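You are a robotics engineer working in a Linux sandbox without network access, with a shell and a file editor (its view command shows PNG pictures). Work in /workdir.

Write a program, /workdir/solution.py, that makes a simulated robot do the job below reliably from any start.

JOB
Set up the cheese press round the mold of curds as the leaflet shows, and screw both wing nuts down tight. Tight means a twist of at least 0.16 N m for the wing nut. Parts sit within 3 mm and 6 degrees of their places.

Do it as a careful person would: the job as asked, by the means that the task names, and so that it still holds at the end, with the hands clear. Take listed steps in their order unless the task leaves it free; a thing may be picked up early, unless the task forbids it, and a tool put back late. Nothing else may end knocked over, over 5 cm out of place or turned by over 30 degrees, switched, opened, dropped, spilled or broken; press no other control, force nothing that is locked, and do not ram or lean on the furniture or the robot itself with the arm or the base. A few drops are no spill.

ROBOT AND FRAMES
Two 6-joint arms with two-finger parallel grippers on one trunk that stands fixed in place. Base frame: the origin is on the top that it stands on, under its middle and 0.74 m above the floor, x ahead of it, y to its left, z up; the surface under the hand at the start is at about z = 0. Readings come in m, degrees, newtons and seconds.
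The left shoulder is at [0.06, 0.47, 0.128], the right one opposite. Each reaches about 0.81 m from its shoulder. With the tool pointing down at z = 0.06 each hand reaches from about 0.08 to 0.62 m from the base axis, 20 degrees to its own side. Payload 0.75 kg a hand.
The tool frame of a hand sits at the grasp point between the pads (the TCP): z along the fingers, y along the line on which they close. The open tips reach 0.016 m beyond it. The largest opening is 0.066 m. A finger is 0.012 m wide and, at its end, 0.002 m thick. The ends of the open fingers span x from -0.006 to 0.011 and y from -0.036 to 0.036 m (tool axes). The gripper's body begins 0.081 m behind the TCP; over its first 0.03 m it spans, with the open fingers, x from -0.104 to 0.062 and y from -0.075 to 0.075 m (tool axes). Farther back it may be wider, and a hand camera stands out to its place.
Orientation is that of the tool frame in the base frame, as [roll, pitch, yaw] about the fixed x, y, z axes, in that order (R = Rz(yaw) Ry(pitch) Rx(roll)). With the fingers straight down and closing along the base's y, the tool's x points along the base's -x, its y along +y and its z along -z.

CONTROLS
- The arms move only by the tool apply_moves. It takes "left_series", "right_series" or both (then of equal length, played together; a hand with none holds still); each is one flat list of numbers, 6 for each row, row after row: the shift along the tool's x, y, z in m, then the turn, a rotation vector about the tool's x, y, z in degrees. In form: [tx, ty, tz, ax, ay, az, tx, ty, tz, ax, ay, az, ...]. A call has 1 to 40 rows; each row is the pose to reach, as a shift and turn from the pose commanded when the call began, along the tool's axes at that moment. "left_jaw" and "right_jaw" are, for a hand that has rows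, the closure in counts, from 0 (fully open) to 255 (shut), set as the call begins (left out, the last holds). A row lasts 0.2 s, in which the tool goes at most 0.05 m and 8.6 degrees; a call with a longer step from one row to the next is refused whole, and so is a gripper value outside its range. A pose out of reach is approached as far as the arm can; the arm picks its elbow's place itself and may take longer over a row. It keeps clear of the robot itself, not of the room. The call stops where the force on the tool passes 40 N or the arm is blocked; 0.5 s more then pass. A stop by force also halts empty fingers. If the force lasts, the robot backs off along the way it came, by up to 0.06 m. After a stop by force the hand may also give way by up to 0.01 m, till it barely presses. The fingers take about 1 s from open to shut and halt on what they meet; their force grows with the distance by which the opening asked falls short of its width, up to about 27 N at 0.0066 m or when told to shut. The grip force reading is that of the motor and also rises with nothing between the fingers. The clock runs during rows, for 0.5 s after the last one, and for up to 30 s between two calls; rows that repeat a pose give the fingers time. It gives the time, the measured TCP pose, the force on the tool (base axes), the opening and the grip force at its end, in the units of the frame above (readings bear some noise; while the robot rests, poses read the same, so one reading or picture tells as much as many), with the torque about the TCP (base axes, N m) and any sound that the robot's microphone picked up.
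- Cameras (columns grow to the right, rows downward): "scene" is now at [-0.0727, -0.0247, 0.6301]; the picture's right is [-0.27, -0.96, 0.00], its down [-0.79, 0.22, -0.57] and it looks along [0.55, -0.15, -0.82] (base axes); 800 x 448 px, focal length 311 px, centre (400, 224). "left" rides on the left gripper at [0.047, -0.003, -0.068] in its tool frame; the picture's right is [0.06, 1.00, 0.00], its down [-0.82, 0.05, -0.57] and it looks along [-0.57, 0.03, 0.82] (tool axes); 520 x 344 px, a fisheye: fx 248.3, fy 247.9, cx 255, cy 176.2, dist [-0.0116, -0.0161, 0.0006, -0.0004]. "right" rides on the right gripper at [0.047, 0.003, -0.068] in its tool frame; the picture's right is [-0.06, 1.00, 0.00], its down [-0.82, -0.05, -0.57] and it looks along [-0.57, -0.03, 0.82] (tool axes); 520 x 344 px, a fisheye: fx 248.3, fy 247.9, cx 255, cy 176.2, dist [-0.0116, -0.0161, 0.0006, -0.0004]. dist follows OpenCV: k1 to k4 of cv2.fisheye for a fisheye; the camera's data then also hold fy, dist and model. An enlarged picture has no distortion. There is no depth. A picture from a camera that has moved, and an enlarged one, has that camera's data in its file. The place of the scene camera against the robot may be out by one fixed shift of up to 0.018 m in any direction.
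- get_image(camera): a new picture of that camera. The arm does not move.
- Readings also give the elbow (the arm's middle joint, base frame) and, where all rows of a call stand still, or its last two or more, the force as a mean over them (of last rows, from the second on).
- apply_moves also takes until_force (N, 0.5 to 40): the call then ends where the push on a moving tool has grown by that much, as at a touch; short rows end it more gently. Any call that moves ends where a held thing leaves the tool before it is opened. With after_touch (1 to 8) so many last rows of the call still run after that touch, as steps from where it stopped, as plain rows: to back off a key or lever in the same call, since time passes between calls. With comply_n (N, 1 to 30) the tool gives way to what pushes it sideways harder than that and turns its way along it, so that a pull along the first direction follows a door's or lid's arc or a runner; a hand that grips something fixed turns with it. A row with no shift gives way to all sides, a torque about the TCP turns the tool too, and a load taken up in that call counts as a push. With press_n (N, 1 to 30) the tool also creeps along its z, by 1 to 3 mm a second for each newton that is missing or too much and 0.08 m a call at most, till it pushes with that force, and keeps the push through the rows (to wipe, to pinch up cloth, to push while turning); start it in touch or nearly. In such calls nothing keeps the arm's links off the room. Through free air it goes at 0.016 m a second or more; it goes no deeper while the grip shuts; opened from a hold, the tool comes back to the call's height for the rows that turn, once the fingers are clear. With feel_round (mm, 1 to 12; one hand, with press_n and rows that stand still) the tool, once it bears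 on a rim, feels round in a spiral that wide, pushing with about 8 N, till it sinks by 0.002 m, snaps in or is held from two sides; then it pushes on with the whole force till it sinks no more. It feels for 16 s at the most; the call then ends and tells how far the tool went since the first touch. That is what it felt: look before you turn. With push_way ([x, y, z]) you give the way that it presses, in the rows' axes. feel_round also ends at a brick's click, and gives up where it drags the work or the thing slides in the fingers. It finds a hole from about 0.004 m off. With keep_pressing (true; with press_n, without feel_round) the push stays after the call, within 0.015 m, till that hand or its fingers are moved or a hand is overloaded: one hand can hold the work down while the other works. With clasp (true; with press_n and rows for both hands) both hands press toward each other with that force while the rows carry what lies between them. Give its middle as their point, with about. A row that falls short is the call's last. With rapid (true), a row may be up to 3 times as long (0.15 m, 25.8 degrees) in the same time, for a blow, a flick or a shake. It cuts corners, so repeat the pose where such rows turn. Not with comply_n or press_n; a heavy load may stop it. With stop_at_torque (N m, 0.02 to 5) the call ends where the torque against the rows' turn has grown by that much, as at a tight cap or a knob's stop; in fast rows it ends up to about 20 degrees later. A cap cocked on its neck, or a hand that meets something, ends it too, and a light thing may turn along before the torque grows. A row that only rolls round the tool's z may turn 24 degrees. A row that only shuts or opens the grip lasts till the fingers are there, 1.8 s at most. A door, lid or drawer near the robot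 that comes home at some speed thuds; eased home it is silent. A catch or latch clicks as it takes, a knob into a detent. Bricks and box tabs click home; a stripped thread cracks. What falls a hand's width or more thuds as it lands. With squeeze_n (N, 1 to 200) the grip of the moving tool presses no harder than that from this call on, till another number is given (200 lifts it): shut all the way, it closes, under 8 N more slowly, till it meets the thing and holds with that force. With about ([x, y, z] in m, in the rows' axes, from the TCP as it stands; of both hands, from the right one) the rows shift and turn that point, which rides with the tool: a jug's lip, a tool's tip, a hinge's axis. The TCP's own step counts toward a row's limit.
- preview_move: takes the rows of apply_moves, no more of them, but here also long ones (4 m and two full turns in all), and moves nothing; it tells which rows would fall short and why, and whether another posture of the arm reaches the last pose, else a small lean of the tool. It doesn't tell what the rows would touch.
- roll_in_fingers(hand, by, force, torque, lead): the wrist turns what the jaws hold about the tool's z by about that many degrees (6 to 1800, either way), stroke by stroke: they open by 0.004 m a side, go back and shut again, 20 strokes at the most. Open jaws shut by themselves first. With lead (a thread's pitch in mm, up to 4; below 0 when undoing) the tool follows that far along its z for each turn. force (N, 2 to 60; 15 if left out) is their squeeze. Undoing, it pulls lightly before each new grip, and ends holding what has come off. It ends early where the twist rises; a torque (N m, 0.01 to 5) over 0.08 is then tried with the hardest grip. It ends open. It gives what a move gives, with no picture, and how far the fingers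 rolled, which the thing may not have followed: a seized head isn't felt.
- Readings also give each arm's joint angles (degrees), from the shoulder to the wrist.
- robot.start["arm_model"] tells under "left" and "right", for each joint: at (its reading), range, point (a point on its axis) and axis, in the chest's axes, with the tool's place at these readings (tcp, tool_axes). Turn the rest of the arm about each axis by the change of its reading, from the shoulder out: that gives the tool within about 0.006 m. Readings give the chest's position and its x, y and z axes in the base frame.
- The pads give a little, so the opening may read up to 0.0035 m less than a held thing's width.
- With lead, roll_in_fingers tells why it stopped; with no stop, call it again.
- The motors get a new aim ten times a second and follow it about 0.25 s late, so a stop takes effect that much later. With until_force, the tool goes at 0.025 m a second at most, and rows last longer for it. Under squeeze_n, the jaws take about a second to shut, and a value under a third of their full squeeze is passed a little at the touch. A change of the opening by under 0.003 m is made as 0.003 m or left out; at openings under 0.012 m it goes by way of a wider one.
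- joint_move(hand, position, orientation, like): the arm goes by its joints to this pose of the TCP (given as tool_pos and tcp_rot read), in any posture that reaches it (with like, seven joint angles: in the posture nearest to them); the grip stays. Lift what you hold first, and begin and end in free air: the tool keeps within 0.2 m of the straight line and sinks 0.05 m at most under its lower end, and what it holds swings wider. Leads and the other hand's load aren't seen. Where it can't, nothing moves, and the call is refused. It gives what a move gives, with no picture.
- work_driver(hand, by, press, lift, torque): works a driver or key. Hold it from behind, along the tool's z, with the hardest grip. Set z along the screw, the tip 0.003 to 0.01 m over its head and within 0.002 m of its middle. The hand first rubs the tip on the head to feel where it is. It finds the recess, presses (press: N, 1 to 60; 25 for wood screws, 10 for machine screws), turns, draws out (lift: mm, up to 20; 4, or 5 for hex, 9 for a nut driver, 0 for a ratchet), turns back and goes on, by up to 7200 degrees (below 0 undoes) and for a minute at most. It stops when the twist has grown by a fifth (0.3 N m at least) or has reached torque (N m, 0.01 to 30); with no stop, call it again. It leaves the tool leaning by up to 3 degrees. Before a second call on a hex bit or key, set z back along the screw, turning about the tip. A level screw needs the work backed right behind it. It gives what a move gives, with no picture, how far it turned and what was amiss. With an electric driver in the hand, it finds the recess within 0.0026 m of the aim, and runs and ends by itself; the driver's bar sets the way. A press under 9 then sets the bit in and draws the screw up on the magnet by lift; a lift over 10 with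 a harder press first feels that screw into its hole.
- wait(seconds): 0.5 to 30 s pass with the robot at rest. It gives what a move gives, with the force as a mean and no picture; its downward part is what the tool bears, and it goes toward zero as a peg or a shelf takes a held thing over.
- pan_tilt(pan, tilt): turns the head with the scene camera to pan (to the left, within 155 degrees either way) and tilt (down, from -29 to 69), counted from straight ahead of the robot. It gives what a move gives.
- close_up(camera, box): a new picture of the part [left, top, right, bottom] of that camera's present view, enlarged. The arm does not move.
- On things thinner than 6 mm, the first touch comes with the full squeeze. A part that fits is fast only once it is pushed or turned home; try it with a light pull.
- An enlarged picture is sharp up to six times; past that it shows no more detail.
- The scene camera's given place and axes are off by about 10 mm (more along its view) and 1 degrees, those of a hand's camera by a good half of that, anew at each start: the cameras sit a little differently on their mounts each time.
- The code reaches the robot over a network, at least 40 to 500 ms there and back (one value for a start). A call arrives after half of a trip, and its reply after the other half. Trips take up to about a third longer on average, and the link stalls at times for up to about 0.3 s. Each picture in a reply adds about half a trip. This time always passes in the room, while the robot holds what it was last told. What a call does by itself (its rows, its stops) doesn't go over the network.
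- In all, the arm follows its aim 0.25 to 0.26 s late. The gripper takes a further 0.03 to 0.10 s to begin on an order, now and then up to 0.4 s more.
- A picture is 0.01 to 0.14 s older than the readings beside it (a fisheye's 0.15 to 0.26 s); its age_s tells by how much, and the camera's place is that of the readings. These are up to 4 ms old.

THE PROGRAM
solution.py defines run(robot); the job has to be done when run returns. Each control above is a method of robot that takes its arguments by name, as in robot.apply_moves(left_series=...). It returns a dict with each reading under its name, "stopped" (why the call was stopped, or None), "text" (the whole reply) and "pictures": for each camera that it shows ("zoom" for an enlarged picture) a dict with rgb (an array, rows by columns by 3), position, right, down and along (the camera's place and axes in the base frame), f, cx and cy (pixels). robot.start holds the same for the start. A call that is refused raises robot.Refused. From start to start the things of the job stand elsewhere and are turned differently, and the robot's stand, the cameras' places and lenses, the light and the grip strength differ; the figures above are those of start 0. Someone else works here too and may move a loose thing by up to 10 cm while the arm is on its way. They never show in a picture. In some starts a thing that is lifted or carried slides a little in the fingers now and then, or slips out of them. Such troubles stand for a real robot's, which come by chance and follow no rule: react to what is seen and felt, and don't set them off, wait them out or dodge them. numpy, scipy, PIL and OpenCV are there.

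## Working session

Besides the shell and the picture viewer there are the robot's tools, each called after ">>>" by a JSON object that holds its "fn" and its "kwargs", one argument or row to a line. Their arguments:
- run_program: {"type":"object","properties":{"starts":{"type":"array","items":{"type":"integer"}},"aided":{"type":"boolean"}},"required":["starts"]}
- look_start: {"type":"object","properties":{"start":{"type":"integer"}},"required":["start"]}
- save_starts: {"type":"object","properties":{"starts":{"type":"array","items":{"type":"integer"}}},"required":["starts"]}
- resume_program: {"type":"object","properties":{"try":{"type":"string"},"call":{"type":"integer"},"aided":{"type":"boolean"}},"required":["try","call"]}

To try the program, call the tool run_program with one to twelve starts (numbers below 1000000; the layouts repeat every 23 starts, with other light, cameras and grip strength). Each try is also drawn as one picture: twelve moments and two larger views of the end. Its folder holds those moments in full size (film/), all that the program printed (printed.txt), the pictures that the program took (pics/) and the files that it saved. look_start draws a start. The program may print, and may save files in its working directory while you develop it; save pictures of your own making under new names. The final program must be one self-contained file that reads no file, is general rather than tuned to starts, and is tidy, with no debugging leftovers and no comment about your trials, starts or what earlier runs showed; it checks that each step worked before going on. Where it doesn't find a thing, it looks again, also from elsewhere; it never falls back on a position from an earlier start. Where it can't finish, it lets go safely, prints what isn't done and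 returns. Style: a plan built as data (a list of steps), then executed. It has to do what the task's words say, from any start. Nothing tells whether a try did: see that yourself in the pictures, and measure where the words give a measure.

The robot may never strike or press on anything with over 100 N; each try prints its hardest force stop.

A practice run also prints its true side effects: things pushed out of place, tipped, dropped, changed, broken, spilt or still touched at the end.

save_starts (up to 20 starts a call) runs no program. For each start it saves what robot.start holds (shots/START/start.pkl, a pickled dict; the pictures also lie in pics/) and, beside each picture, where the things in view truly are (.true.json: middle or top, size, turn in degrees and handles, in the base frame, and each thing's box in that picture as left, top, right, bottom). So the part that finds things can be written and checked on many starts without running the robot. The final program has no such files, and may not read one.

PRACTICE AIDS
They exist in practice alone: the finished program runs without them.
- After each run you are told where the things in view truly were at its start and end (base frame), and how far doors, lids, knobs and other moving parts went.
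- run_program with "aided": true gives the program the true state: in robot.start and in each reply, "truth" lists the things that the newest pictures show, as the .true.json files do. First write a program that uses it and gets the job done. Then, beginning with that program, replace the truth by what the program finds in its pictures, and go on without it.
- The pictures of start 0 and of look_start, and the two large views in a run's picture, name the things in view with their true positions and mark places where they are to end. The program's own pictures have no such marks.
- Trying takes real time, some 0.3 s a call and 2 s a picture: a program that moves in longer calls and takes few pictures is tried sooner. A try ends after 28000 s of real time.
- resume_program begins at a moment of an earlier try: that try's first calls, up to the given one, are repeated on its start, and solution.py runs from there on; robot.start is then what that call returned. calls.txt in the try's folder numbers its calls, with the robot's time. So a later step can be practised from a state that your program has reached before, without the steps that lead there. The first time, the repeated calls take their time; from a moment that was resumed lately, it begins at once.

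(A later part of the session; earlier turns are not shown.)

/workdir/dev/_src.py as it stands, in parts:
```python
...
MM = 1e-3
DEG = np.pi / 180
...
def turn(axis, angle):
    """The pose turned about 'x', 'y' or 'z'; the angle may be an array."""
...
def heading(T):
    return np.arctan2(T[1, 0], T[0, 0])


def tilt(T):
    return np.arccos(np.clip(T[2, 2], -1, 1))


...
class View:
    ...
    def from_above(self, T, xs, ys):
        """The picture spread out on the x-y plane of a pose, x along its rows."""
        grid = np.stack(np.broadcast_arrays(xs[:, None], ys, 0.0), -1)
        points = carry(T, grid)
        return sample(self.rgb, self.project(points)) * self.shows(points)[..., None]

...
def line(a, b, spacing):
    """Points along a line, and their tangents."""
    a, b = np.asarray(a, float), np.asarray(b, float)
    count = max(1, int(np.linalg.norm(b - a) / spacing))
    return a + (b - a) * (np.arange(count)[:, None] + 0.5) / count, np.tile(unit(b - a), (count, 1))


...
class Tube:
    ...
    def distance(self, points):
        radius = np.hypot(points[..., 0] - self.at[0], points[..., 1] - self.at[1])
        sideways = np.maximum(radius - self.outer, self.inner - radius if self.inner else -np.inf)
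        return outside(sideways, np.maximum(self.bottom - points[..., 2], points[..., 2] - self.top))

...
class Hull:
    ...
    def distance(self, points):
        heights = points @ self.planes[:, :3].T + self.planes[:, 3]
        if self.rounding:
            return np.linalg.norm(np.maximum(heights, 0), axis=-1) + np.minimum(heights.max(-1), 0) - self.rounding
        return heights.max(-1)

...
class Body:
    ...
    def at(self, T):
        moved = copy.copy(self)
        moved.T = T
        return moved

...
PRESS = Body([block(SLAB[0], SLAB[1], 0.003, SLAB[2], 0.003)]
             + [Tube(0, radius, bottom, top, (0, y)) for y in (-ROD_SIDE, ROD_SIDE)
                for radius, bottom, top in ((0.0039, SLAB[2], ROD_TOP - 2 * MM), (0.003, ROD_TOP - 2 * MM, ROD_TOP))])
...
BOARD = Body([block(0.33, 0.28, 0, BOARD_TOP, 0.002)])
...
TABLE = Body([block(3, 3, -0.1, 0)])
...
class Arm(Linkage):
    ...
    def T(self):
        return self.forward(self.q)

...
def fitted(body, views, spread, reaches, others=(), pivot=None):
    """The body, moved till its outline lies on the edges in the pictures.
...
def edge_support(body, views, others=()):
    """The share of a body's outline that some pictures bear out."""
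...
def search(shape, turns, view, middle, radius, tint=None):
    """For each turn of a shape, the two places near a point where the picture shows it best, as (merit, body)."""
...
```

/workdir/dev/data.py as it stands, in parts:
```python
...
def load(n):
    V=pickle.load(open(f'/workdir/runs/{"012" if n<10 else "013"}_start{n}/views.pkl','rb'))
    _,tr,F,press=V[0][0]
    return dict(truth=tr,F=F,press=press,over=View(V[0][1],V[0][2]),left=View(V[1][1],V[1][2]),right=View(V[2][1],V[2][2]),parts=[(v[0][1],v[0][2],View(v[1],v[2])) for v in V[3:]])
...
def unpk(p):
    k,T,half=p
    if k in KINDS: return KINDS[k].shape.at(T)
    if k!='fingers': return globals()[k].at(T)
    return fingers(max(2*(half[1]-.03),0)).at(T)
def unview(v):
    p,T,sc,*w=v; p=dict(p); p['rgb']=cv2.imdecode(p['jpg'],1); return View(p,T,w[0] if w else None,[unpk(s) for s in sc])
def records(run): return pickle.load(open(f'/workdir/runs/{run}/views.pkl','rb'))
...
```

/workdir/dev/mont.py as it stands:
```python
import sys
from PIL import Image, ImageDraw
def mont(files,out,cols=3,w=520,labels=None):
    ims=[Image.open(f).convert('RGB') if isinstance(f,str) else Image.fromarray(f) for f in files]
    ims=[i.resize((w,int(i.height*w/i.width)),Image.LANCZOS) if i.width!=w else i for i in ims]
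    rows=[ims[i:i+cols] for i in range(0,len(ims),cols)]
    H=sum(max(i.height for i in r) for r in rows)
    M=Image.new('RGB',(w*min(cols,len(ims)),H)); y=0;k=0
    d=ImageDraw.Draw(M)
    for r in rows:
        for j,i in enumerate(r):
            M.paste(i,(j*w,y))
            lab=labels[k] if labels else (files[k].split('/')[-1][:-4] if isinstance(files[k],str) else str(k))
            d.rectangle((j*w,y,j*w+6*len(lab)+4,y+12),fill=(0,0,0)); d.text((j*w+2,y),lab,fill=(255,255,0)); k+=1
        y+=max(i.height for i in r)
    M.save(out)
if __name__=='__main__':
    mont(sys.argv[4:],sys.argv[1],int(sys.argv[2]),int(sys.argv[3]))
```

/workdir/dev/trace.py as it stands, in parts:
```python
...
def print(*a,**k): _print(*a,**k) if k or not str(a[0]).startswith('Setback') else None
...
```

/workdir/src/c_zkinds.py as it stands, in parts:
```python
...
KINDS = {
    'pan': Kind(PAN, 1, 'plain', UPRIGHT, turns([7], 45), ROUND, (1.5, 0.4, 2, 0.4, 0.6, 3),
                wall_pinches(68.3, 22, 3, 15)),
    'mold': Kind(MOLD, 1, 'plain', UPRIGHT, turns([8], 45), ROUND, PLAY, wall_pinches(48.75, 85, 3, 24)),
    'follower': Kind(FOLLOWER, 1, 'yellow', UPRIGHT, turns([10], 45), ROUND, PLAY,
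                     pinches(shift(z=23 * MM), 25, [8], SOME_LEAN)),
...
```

```bash
cd /workdir; sed -n '/STEP pusher/,/STEP cross/p' runs/035_start29/trace.txt | grep -v held | cut -c1-170 | head -50; grep -E "STEP|SETBACK" runs/035_start29/trace.txt | cut -c1-150 | head -30; grep -E "seen (follower|mold|pan)" runs/035_start29/trace.txt; ls runs/035_start29 | grep _2896_; ls runs/035_start32 | grep -E "_(186|195|223)_"
```

```text
[213] STEP pusher t 502.4
[218]  seen pusher 0.90 [ 361.58 -497.07   35.04] tilt 0.1 roll -0 err [ 0.06 -0.75  0.04]
[218]  move right cost 0.32 width 42 open 58 gripcost 0.00 lean 0 0 to [316.25 -50.44 101.87] 0 0.2 s 
[247]   lowered [316.2 -50.3 127.5] -> [316.7 -49.8 103.5] left 1.6 [2.4, 2.4, 14.1] err [ 0.33 -0.52  4.38]
[254]  seen pusher 0.92 [317.16 -50.06 123.57] tilt 0.6 roll 1 err [ 0.91 -0.24 -0.43]
[254]  move right cost 0.36 width 42 open 58 gripcost 0.00 lean 1 0 to [316.25 -50.44 101.87] 0 0.2 s 
[280]   lowered [316.6 -49.8 128.1] -> [316.3 -50.6 102.2] left 0.4 [3.6, 8.7, 0.3] err [-0.67  0.06  0.12]
[287]  seen pusher 0.86 [317.81 -51.72 123.98] tilt 3.2 roll 3 err [ 0.58 -0.89 -0.02]
[287]  move right cost 0.36 width 42 open 58 gripcost 0.00 lean 3 0 to [316.25 -50.44 101.87] 0 0.1 s 
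[312]   lowered [316.5 -50.7 128.5] -> [316.1 -50.7 101.4] left -0.4 [0.9, 1.2, 3.0] err [-0.33 -0.7   0.33]
[319]  seen pusher 0.86 [317.69 -51.02 123.2 ] tilt 0.8 roll 1 err [ 0.45 -0.19 -0.8 ]
[319]  move right cost 0.35 width 42 open 58 gripcost 0.00 lean 1 0 to [316.25 -50.44 101.87] 0 0.2 s 
[343]   lowered [316.6 -50.6 127.2] -> [317.  -50.2 102.3] left 0.5 [1.1, 1.6, 2.2] err [-0.   -0.54  0.22]
[350]  seen pusher 0.90 [318.85 -52.29 124.02] tilt 3.9 roll 4 err [ 1.61 -1.46  0.02]
[350]  move right cost 0.38 width 42 open 58 gripcost 0.00 lean 4 0 to [316.25 -50.44 101.87] 0 0.2 s 
[359] SETBACK the part has slid in the fingers ['main', 'persist', 'mount', 'take']
[379] found 2 views 11 s {'pusher': [[317, -50, 124]], 'bar': [[474, -314, 20]], 'collar': [[254, -487, 16], [263, -301, 16]], 'nut': [[184, -227, 9], [169, -328, 9]]}
[384]  seen pusher 0.88 [317.16 -50.93 124.1 ] tilt 0.4 roll 0 err [-0.08 -0.1   0.1 ]
[384]  move right cost 0.33 width 42 open 58 gripcost 0.00 lean 0 0 to [316.25 -50.44 101.87] 0 0.2 s 
[409]   lowered [315.8 -50.4 128.4] -> [315.9 -50.  100.9] left -1.0 [3.4, 6.9, 1.0] err [-0.19  0.47 -0.22]
[416]  seen pusher 0.87 [316.97 -51.28 124.45] tilt 3.2 roll 3 err [-0.28 -1.45  0.45]
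[416]  move right cost 0.34 width 42 open 58 gripcost 0.00 lean 3 0 to [316.25 -50.44 101.87] 0 0.2 s 
[433]   align 6 calls [-0.2  0.4 -0.6 -0.  -0.   0. ]
[442]   lowered [316.  -50.  127.3] -> [315.8 -50.4  98.9] left -3.0 [2.0, 3.3, 4.9] err [-0.47 -0.3  -0.25]
[449]  seen pusher 0.88 [315.73 -50.33 123.78] tilt 0.8 roll -1 err [ 0.48 -0.52 -0.22]
[449]  move right cost 0.35 width 42 open 58 gripcost 0.00 lean 1 0 to [316.25 -50.44 101.87] 0 0.2 s 
[472]   lowered [315.9 -50.8 128.2] -> [317.  -50.3 101.7] left -0.2 [4.8, 8.7, 0.9] err [-0.21  0.22 -0.42]
[479]  seen pusher 0.89 [317.32 -51.17 124.11] tilt 0.4 roll 0 err [ 0.08 -0.34  0.11]
[479]  move right cost 0.38 width 42 open 58 gripcost 0.00 lean 0 0 to [316.25 -50.44 101.87] 0 0.2 s 
[502]   lowered [316.2 -51.1 127.5] -> [316.5 -50.  101.1] left -0.8 [1.0, 1.2, 1.8] err [-0.04 -0.   -0.03]
[509]  seen pusher 0.89 [317.91 -50.33 123.99] tilt 0.8 roll 1 err [ 0.66 -0.5  -0.01]
[509]  move right cost 0.35 width 42 open 58 gripcost 0.00 lean 1 0 to [316.25 -50.44 101.87] 0 0.2 s 
[530]   lowered [316.2 -50.6 127. ] -> [315.8 -50.3 101.6] left -0.2 [1.8, 1.6, 2.4] err [-0.07 -0.53 -0.48]
[537]  seen pusher 0.91 [316.7  -51.44 124.88] tilt 2.6 roll -2 err [-0.54 -0.61  0.88]
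[537]  move right cost 0.35 width 42 open 58 gripcost 0.00 lean 3 0 to [316.25 -50.44 101.87] 0 0.2 s 
[559]   lowered [316.1 -50.3 128. ] -> [316.  -50.6 102.1] left 0.2 [0.8, 1.1, 2.2] err [-0.08  0.07 -0.04]
[566]  seen pusher 0.85 [316.54 -51.66 124.02] tilt 0.2 roll -0 err [ 0.3  -0.84  0.02]
[566]  move right cost 0.35 width 42 open 58 gripcost 0.00 lean 0 0 to [316.25 -50.44 101.87] 0 0.2 s 
[592]   lowered [315.8 -50.1 127.2] -> [316.7 -50.6  99.1] left -2.8 [0.0, -0.7, 4.0] err [-0.42 -0.03 -0.  ]
[599]  seen pusher 0.92 [317.5  -51.01 124.02] tilt 0.7 roll 1 err [ 0.26 -0.17  0.02]
[599]  move right cost 0.36 width 42 open 58 gripcost 0.00 lean 1 0 to [316.25 -50.44 101.87] 0 0.2 s 
[607] SETBACK the part has slid in the fingers ['main', 'persist', 'mount', 'take']
[626] found 2 views 11 s {'pusher': [[315, -50, 124]], 'bar': [[474, -314, 20]], 'collar': [[254, -487, 16], [263, -301, 16]], 'nut': [[183, -226, 9], [169, -328, 9]]}
[633]  seen pusher 0.78 [315.91 -51.47 123.46] tilt 2.0 roll -1 err [-0.33 -0.65 -0.54]
[633]  move right cost 0.38 width 42 open 58 gripcost 0.00 lean 2 0 to [316.25 -50.44 101.87] 0 0.2 s 
[653]   lowered [315.9 -50.5 127.3] -> [316.4 -50.8 101.9] left 0.0 [0.6, 1.9, 2.0] err [-0.15 -0.19 -0.21]
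[660]  seen pusher 0.88 [315.17 -51.62 124.02] tilt 2.6 roll 3 err [-1.07 -0.8   0.02]
[660]  move right cost 0.36 width 42 open 58 gripcost 0.00 lean 3 0 to [316.25 -50.44 101.87] 0 0.2 s 
[684]   lowered [316.6 -50.4 128.2] -> [316.  -51.3 100.7] left -1.2 [5.4, 8.0, 0.7] err [-0.24 -0.29 -0.39]
[691]  seen pusher 0.90 [316.2  -50.56 123.87] tilt 0.6 roll -1 err [-0.04  0.26 -0.13]
[0] STEP calibrating the arms t 0.0
[59] STEP finding the parts t 144.2
[62] STEP drip pan t 144.2
[76] SETBACK the part has slid in the fingers ['main', 'persist', 'mount', 'take']
[135] STEP mold t 338.2
[170] STEP follower t 415.8
[213] STEP pusher t 502.4
[359] SETBACK the part has slid in the fingers ['main', 'persist', 'mount', 'take']
[607] SETBACK the part has slid in the fingers ['main', 'persist', 'mount', 'take']
[865] SETBACK the part does not stay in its place ['run', 'main', 'persist', 'mount']
[1119] SETBACK the part does not stay in its place ['run', 'main', 'persist', 'mount']
[1369] SETBACK the part does not stay in its place ['run', 'main', 'persist', 'mount']
[1473] STEP cross bar t 2837.2
[1784] SETBACK the part does not stay in its place ['run', 'main', 'persist', 'mount']
[2111] SETBACK the part does not stay in its place ['run', 'main', 'persist', 'mount']
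[2432] SETBACK the part does not stay in its place ['run', 'main', 'persist', 'mount']
[2442] STEP right collar t 4495.1
[2449] SETBACK the part has been moved ['persist', 'mount', 'take', 'check_unmoved']
[2489] STEP left collar t 4607.0
[2573] STEP right wing nut t 4746.4
[2629] STEP left wing nut t 4866.2
[2716] STEP running the left wing nut down t 5043.2
[2747] STEP tightening the right wing nut t 5121.7
[2831] STEP tightening the left wing nut t 5327.1
[2896] SETBACK the left wing nut is not tight on its collar ['run', 'main', 'persist', 'screw']
[2911] SETBACK the fingers missed the left wing nut ['persist', 'screw', 'half_turn']
[2926] SETBACK the fingers missed the left wing nut ['persist', 'screw', 'half_turn']
[2941] SETBACK the fingers missed the left wing nut ['persist', 'screw', 'half_turn']
[2957] SETBACK the fingers missed the left wing nut ['persist', 'screw', 'half_turn']
[2974] SETBACK the fingers missed the left wing nut ['persist', 'screw', 'half_turn']
[66]  seen pan 0.58 [196.58 233.19  22.73] tilt 1.8 roll -1 err [1.34 0.71 1.73]
[104]  seen pan 0.80 [196.17 233.61  19.98] tilt 8.2 roll 1 err [-0.08  0.15 -1.02]
[135]  seen pan 0.78 [316.22 -49.62  44.21] tilt 0.2 roll 0 err [-0.03  0.2   0.21]
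[139]  seen mold 0.81 [429.13 238.62  52.26] tilt 0.4 roll -0 err [-0.18  0.62 -0.74]
[170]  seen mold 0.74 [316.42 -49.94  79.61] tilt 0.4 roll 0 err [ 0.17 -0.12 -0.39]
[175]  seen follower 0.84 [ 347.4  -281.59   26.83] tilt 0.2 roll -0 err [-0.4  -0.42  0.83]
[213]  seen follower 0.76 [316.13 -49.27 108.36] tilt 1.5 roll -1 err [-0.12  0.55  3.36]
v436_2896_seen_nut.jpg
v437_2896_seen_nut.jpg
v030_186_survey.jpg
v031_186_survey.jpg
v034_195_survey.jpg
v035_195_survey.jpg
v040_223_survey.jpg
v041_223_survey.jpg
v042_223_survey.jpg
v043_223_survey.jpg
v044_223_survey.jpg
v045_223_survey.jpg
v046_223_survey.jpg
v047_223_survey.jpg
```

```bash
cd /workdir; python3 dev/mont.py /tmp/m.jpg 2 640 runs/035_start29/v436_2896_seen_nut.jpg runs/035_start29/v437_2896_seen_nut.jpg runs/035_start32/v031_186_survey.jpg runs/035_start32/v035_195_survey.jpg runs/035_start32/v044_223_survey.jpg runs/035_start32/v045_223_survey.jpg runs/035_start32/v046_223_survey.jpg runs/035_start32/v047_223_survey.jpg
```

```text
(no output)
```

View /tmp/m.jpg

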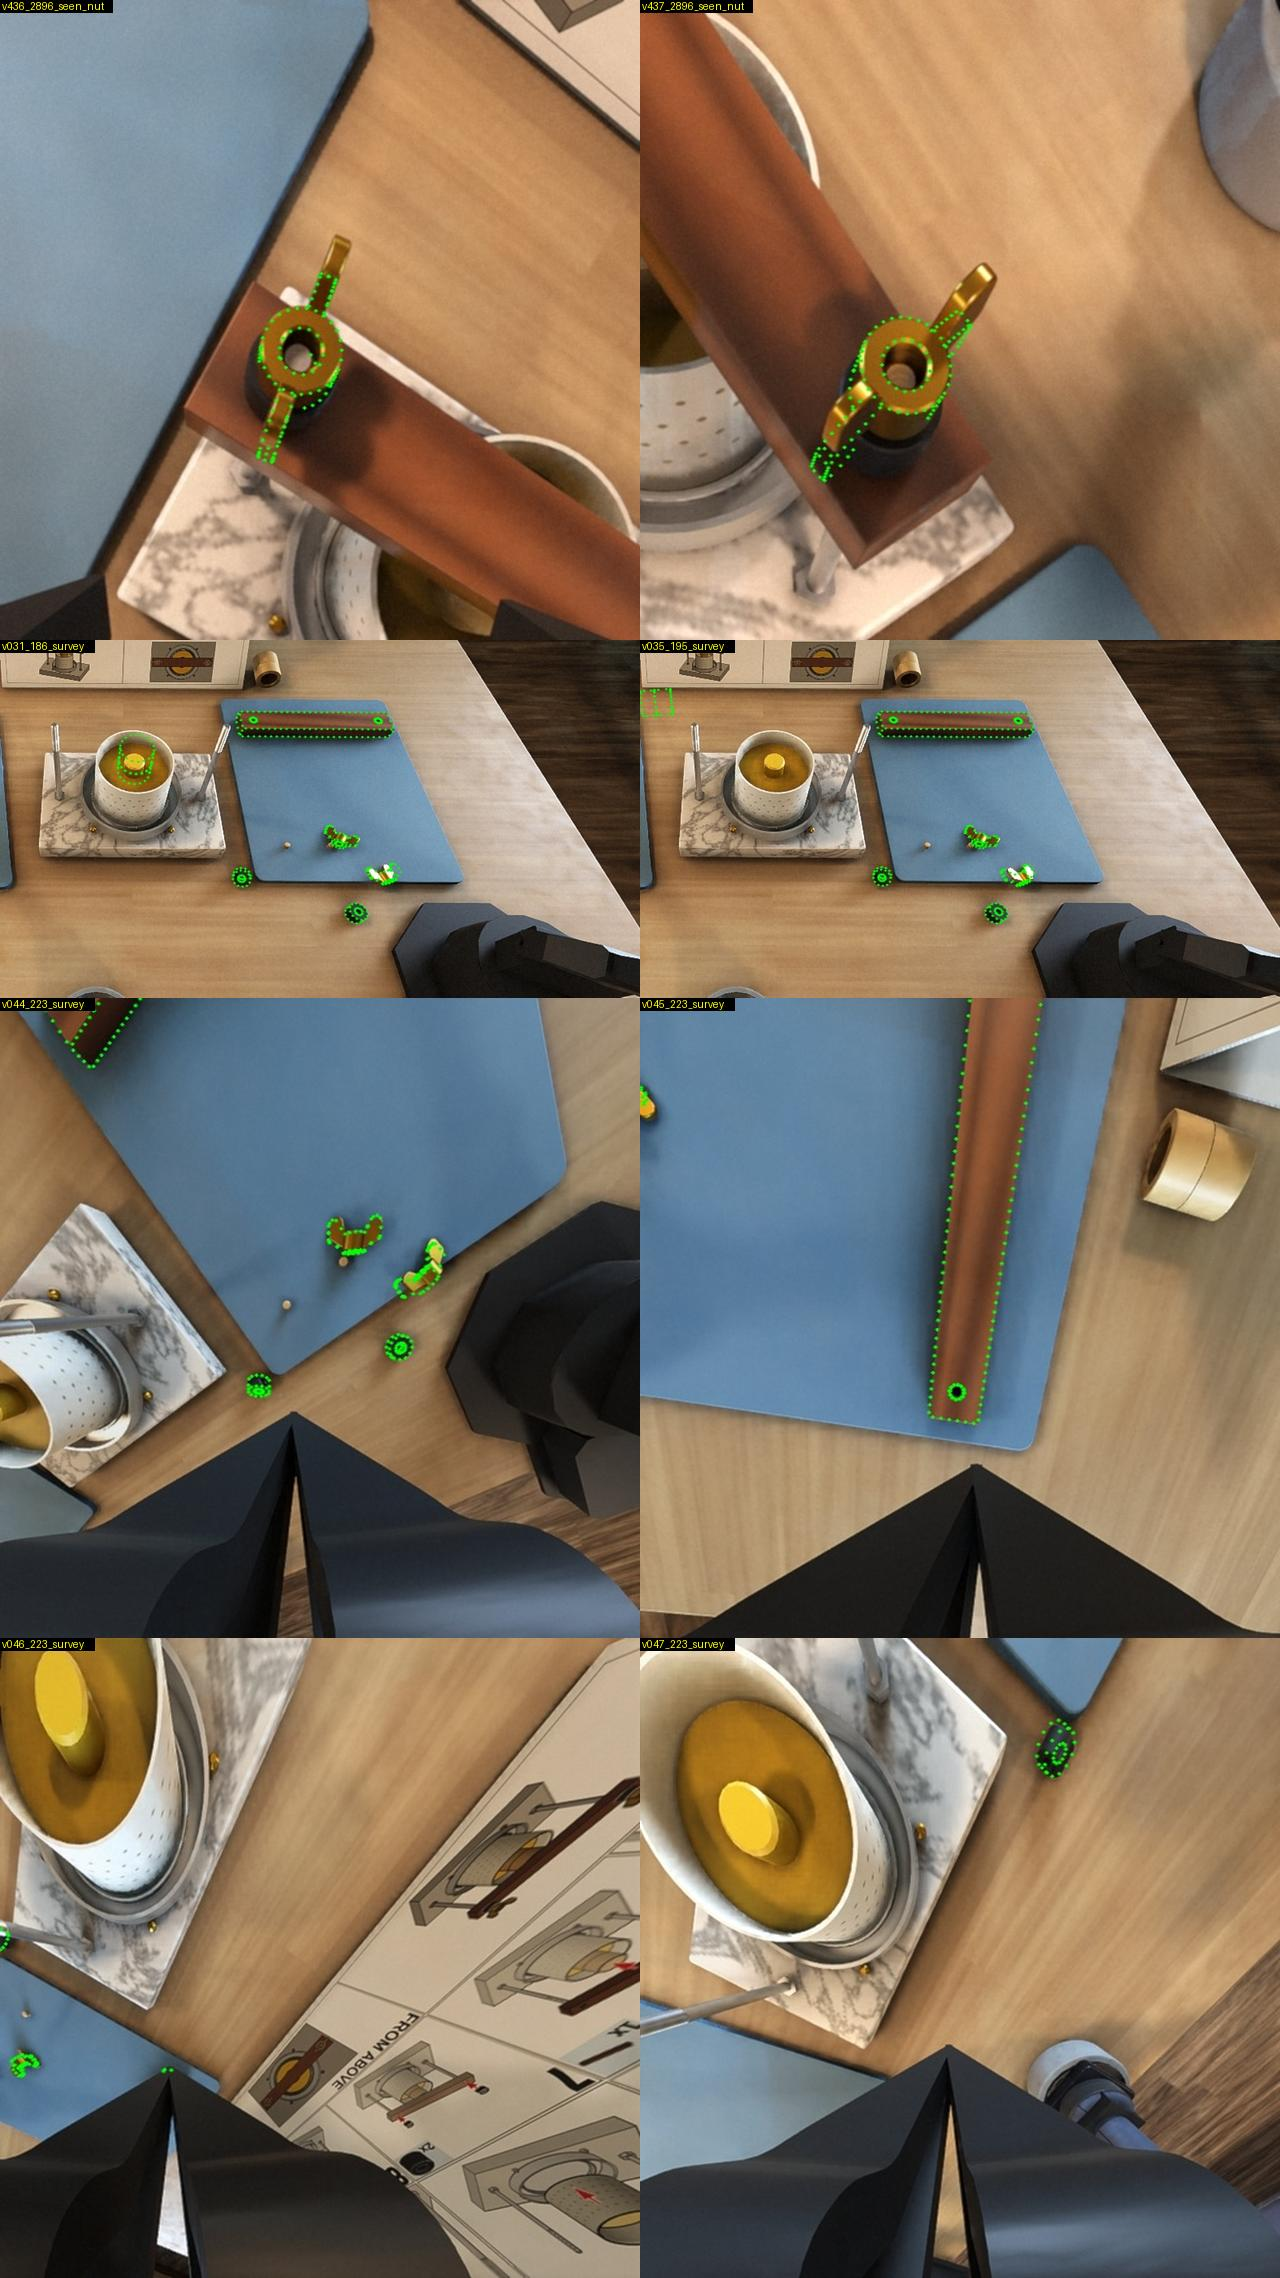

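```bash
cd /workdir/dev; cat > t58.py <<'EOF'
from data import *
import glob,json
for n in range(20):
    d=load(n); T={t['name']:t for t in d['truth']}
    l=T.get('cheese press leaflet'); p=T.get('cheese press base')
    if l and p: print(n,(np.array(l['centre'])-p['centre']).round(3),l['size'],l['yaw'],l.get('tilt'),l.get('foot_top_z'),[ (k,v['centre']) for k,v in T.items() if not any(s in k for s in (*B,'board','leaflet','base'))])
    else: print(n,list(T))
EOF
python3 t58.py; cat > t59.py <<'EOF'
from data import *
r=[r for r in records('035_start29') if r['tag']=='seen' and r['call']==2896][0]
views=[unview(v) for v in r['views']]; guess=unpk(r['body']); others=[unpk(o) for o in r['others']]; kind=KINDS['nut']
print(guess.centre/MM,heading(guess.T)/DEG,heading(r['result'])/DEG,[(o[0],(o[1][:3,3]/MM).round()) for o in r['others']])
def judged(body):
    body = fitted(body, views, [4, 4, 4, 12, 12, 12], (3, 2, 1.5, 1, 1), others)
    skin = body.skin(5 * MM)
    sunk = -min(other.distance(skin).min() for other in (TABLE, *others) if other.solids in (TABLE.solids, BOARD.solids, PRESS.solids))
    afloat = min(other.distance(skin).min() for other in (TABLE, *others))
    print(f'{edge_support(body, views, others):.2f} sunk {sunk/MM:.1f} afloat {afloat/MM:.1f}',body.centre/MM,f'tilt {tilt(body.T)/DEG:.0f} yaw {heading(body.T)/DEG:.0f}')
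judged(guess)
for y in range(0,180,20): judged(guess.at(guess.T@turn('z',y*DEG)))
finds = zip(*(search(kind.shape, kind.usual + kind.odd, view, guess.centre, .025, kind.tint)[::2] for view in views))
for find in sorted(finds, key=lambda find: -sum(merit for merit, _ in find))[:12]:
    print([round(float(m),2) for m,_ in find],round(tilt(find[0][1].T)/DEG),round(heading(find[0][1].T)/DEG))
EOF
python3 t59.py; sed -n '/STEP tightening the left/,$p' ../runs/035_start29/trace.txt | head -5
```

```text
0 ['drip pan', 'cheese mold', 'follower disc', 'pusher block', 'cross bar', 'thrust collar', 'wing nut', 'blue peg board', 'blue cutting board']
1 ['drip pan', 'cheese mold', 'follower disc', 'pusher block', 'cross bar', 'thrust collar', 'wing nut', 'blue peg board', 'blue cutting board']
2 ['drip pan', 'cheese mold', 'follower disc', 'pusher block', 'cross bar', 'thrust collar', 'wing nut', 'blue cutting board', 'blue peg board']
3 ['drip pan', 'cheese mold', 'follower disc', 'pusher block', 'cross bar', 'thrust collar', 'wing nut', 'blue cutting board', 'blue peg board']
4 ['drip pan', 'cheese mold', 'follower disc', 'pusher block', 'cross bar', 'thrust collar', 'wing nut', 'blue cutting board', 'blue peg board']
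5 ['drip pan', 'cheese mold', 'follower disc', 'pusher block', 'cross bar', 'thrust collar', 'wing nut', 'blue peg board', 'blue cutting board']
6 ['drip pan', 'cheese mold', 'follower disc', 'pusher block', 'cross bar', 'thrust collar', 'wing nut', 'blue peg board', 'blue cutting board']
7 ['drip pan', 'cheese mold', 'follower disc', 'pusher block', 'cross bar', 'thrust collar', 'wing nut', 'blue cutting board', 'blue peg board']
8 ['drip pan', 'cheese mold', 'follower disc', 'pusher block', 'cross bar', 'thrust collar', 'wing nut', 'blue peg board', 'blue cutting board']
9 ['drip pan', 'cheese mold', 'follower disc', 'pusher block', 'cross bar', 'thrust collar', 'wing nut', 'blue peg board', 'blue cutting board']
10 ['drip pan', 'cheese mold', 'follower disc', 'pusher block', 'cross bar', 'thrust collar', 'wing nut', 'blue cutting board', 'blue peg board']
11 ['drip pan', 'cheese mold', 'follower disc', 'pusher block', 'cross bar', 'thrust collar', 'wing nut', 'blue cutting board', 'blue peg board']
12 ['drip pan', 'cheese mold', 'follower disc', 'pusher block', 'cross bar', 'thrust collar', 'wing nut', 'blue cutting board', 'blue peg board']
13 ['drip pan', 'cheese mold', 'follower disc', 'pusher block', 'cross bar', 'thrust collar', 'wing nut', 'blue peg board', 'blue cutting board']
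14 ['drip pan', 'cheese mold', 'follower disc', 'pusher block', 'cross bar', 'thrust collar', 'wing nut', 'blue peg board', 'blue cutting board']
15 ['drip pan', 'cheese mold', 'follower disc', 'pusher block', 'cross bar', 'thrust collar', 'wing nut', 'blue cutting board', 'blue peg board']
16 ['drip pan', 'cheese mold', 'follower disc', 'pusher block', 'cross bar', 'thrust collar', 'wing nut', 'blue peg board', 'blue cutting board']
17 ['drip pan', 'cheese mold', 'follower disc', 'pusher block', 'cross bar', 'thrust collar', 'wing nut', 'blue cutting board', 'blue peg board']
18 ['drip pan', 'cheese mold', 'follower disc', 'pusher block', 'cross bar', 'thrust collar', 'wing nut', 'blue cutting board', 'blue peg board']
19 ['drip pan', 'cheese mold', 'follower disc', 'pusher block', 'cross bar', 'thrust collar', 'wing nut', 'blue cutting board', 'blue peg board']
[317.02  49.39 194.44] 159.54581957759837 9.379666517499661 [('PRESS', array([316., -51.,   0.])), ('BOARD', array([364., 236.,  -0.])), ('BOARD', array([ 371., -365.,    0.])), ('PEGS', array([ 371., -365.,    0.])), ('pan', array([316., -50.,  33.])), ('mold', array([316., -50.,  37.])), ('follower', array([316., -50.,  92.])), ('pusher', array([316., -50., 102.])), ('bar', array([316., -52., 152.])), ('collar', array([ 315., -151.,  172.])), ('collar', array([318.,  49., 172.])), ('nut', array([ 316., -151.,  183.]))]
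0.42 sunk -2.5 afloat -1.4 [317.85  49.3  195.39] tilt 4 yaw 163
0.42 sunk -2.5 afloat -1.4 [317.85  49.3  195.39] tilt 4 yaw 163
0.56 sunk -2.9 afloat -0.7 [317.69  49.48 195.85] tilt 2 yaw 178
0.59 sunk -3.3 afloat -0.3 [317.77  49.5  196.01] tilt 1 yaw -161
0.47 sunk -2.8 afloat -1.2 [317.83  49.32 195.2 ] tilt 2 yaw -139
0.49 sunk -2.9 afloat -0.9 [317.71  49.36 195.6 ] tilt 2 yaw -120
0.45 sunk -3.5 afloat -0.9 [317.67  49.23 195.6 ] tilt 2 yaw -98
0.45 sunk -3.4 afloat -0.3 [317.73  49.45 195.98] tilt 1 yaw -82
0.42 sunk -3.3 afloat -1.4 [317.86  49.35 195.32] tilt 4 yaw -60
0.42 sunk -3.5 afloat -0.7 [317.57  49.4  195.57] tilt 1 yaw -43
[0.55, 0.6] 0 0
[0.52, 0.57] 25 -160
[0.54, 0.49] 25 180
[0.49, 0.51] 160 0
[0.55, 0.45] 160 20
[0.57, 0.42] 160 120
[0.49, 0.49] 0 20
[0.48, 0.49] 25 0
[0.48, 0.46] 160 -60
[0.41, 0.52] 160 -80
[0.46, 0.45] 160 100
[0.46, 0.44] 160 180
[2831] STEP tightening the left wing nut t 5327.1
[2890]   turn left twist 0.41 z 182.7 calls 17 [-0.3, 1.9, -0.9] err [-0.28  0.22 -0.56] stopped in row 23 (left hand): the torque grew by the amount
[2896]  seen nut 0.64 [317.74  48.79 185.22] tilt 177.1 roll 0 err [ 0.44 -0.39 -9.78]
[2896] SETBACK the left wing nut is not tight on its collar ['run', 'main', 'persist', 'screw']
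[2900] found 2 views 0 s {}
```

```bash
cd /workdir/dev; cat > t58.py <<'EOF'
from data import *
import glob,json
seen={}
for d in sorted(glob.glob('/workdir/runs/03[345]_*')):
    n=int(d.split('start')[1])%23
    if n in seen: continue
    T={}
    for _,_,r in pickle.load(open(d+'/log.pkl','rb'))[:200]:
        for t in r.get('truth') or []: T.setdefault(t['name'],t)
    l=T.get('cheese press leaflet'); p=T.get('cheese press base')
    if l and p: seen[n]=1; print(n,(np.array(l['centre'])-p['centre']).round(3),l['size'],l['yaw'],l.get('tilt'),l.get('foot_top_z'),[ (k,v['centre']) for k,v in T.items() if not any(s in k for s in (*B,'board','leaflet','base'))])
    else: print(n,'no leaflet')
EOF
python3 t58.py; python3 - <<'EOF'
from data import *
import cv2
ims=[]
for n in range(20):
    d=load(n); v=d['over']; v.T=v.T
    xs=np.arange(0.45,0.10,-.002); ys=np.arange(.4,-.4,-.002)
    im=np.ascontiguousarray(v.from_above(d['press'] if isinstance(d['press'],np.ndarray) else d['press'].T,xs,ys).clip(0,255).astype(np.uint8))
    for y in (.3,.22,-.22,-.3): cv2.line(im,(int((.4-y)/.002),0),(int((.4-y)/.002),175),(0,255,0),1)
    cv2.line(im,(0,int((.45-.24)/.002)),(400,int((.45-.24)/.002)),(0,255,0),1); cv2.putText(im,str(n),(3,15),0,.5,(255,255,0))
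    ims.append(im)
cv2.imwrite('/tmp/m.jpg',np.vstack([np.hstack(ims[i:i+4]) for i in range(0,20,4)])[...,::-1])
EOF
```

```text
0 [0.34 0.   0.04] [0.42, 0.193, 0.265] -90.0 0 [0.0, 0.265] [('red t-shirt', [0.853, -0.388, 0.022])]
11 [0.34 0.   0.04] [0.42, 0.193, 0.265] -90.0 0 [0.0, 0.265] []
13 [0.34 0.   0.04] [0.42, 0.193, 0.265] -90.0 0 [0.0, 0.265] []
14 [ 0.34 -0.    0.04] [0.42, 0.193, 0.265] -90.0 0 [0.0, 0.265] [('red t-shirt', [0.853, -0.388, 0.022])]
16 [0.34 0.   0.04] [0.42, 0.193, 0.265] -90.0 0 [0.0, 0.265] [('red t-shirt', [0.853, -0.388, 0.022])]
17 [0.33 0.03 0.04] [0.42, 0.193, 0.265] -91.0 0 [0.0, 0.265] []
2 [0.34 0.   0.04] [0.42, 0.193, 0.265] -90.0 0 [0.0, 0.265] [('red t-shirt', [0.852, -0.288, 0.022])]
3 [0.34 0.   0.04] [0.42, 0.193, 0.265] -90.0 0 [0.0, 0.265] []
4 [0.34 0.   0.04] [0.42, 0.193, 0.265] -90.0 0 [0.0, 0.265] []
5 [0.33 0.07 0.04] [0.42, 0.193, 0.265] -91.0 0 [0.0, 0.265] []
8 [0.34 0.   0.04] [0.42, 0.193, 0.265] -90.0 0 [0.0, 0.265] [('red t-shirt', [0.853, -0.388, 0.022])]
9 [0.34 0.   0.04] [0.42, 0.193, 0.265] -90.0 0 [0.0, 0.265] [('red t-shirt', [0.853, -0.388, 0.022])]
10 [0.34 0.   0.04] [0.42, 0.193, 0.265] -90.0 0 [0.0, 0.265] [('red t-shirt', [0.853, -0.338, 0.022])]
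12 [ 0.33 -0.03  0.04] [0.42, 0.193, 0.265] -90.0 0 [0.0, 0.265] [('folded blue t-shirt', [0.884, 0.075, 0.031])]
15 [0.34 0.   0.04] [0.42, 0.193, 0.265] -90.0 0 [0.0, 0.265] []
18 [ 0.33 -0.11  0.04] [0.42, 0.193, 0.265] -90.0 0 [0.0, 0.265] []
19 [0.33 0.03 0.04] [0.42, 0.193, 0.265] -91.0 0 [0.0, 0.265] []
6 [0.34 0.   0.04] [0.42, 0.193, 0.265] -90.0 0 [0.0, 0.265] []
7 [0.34 0.01 0.04] [0.42, 0.193, 0.265] -90.0 0 [0.0, 0.265] []
```

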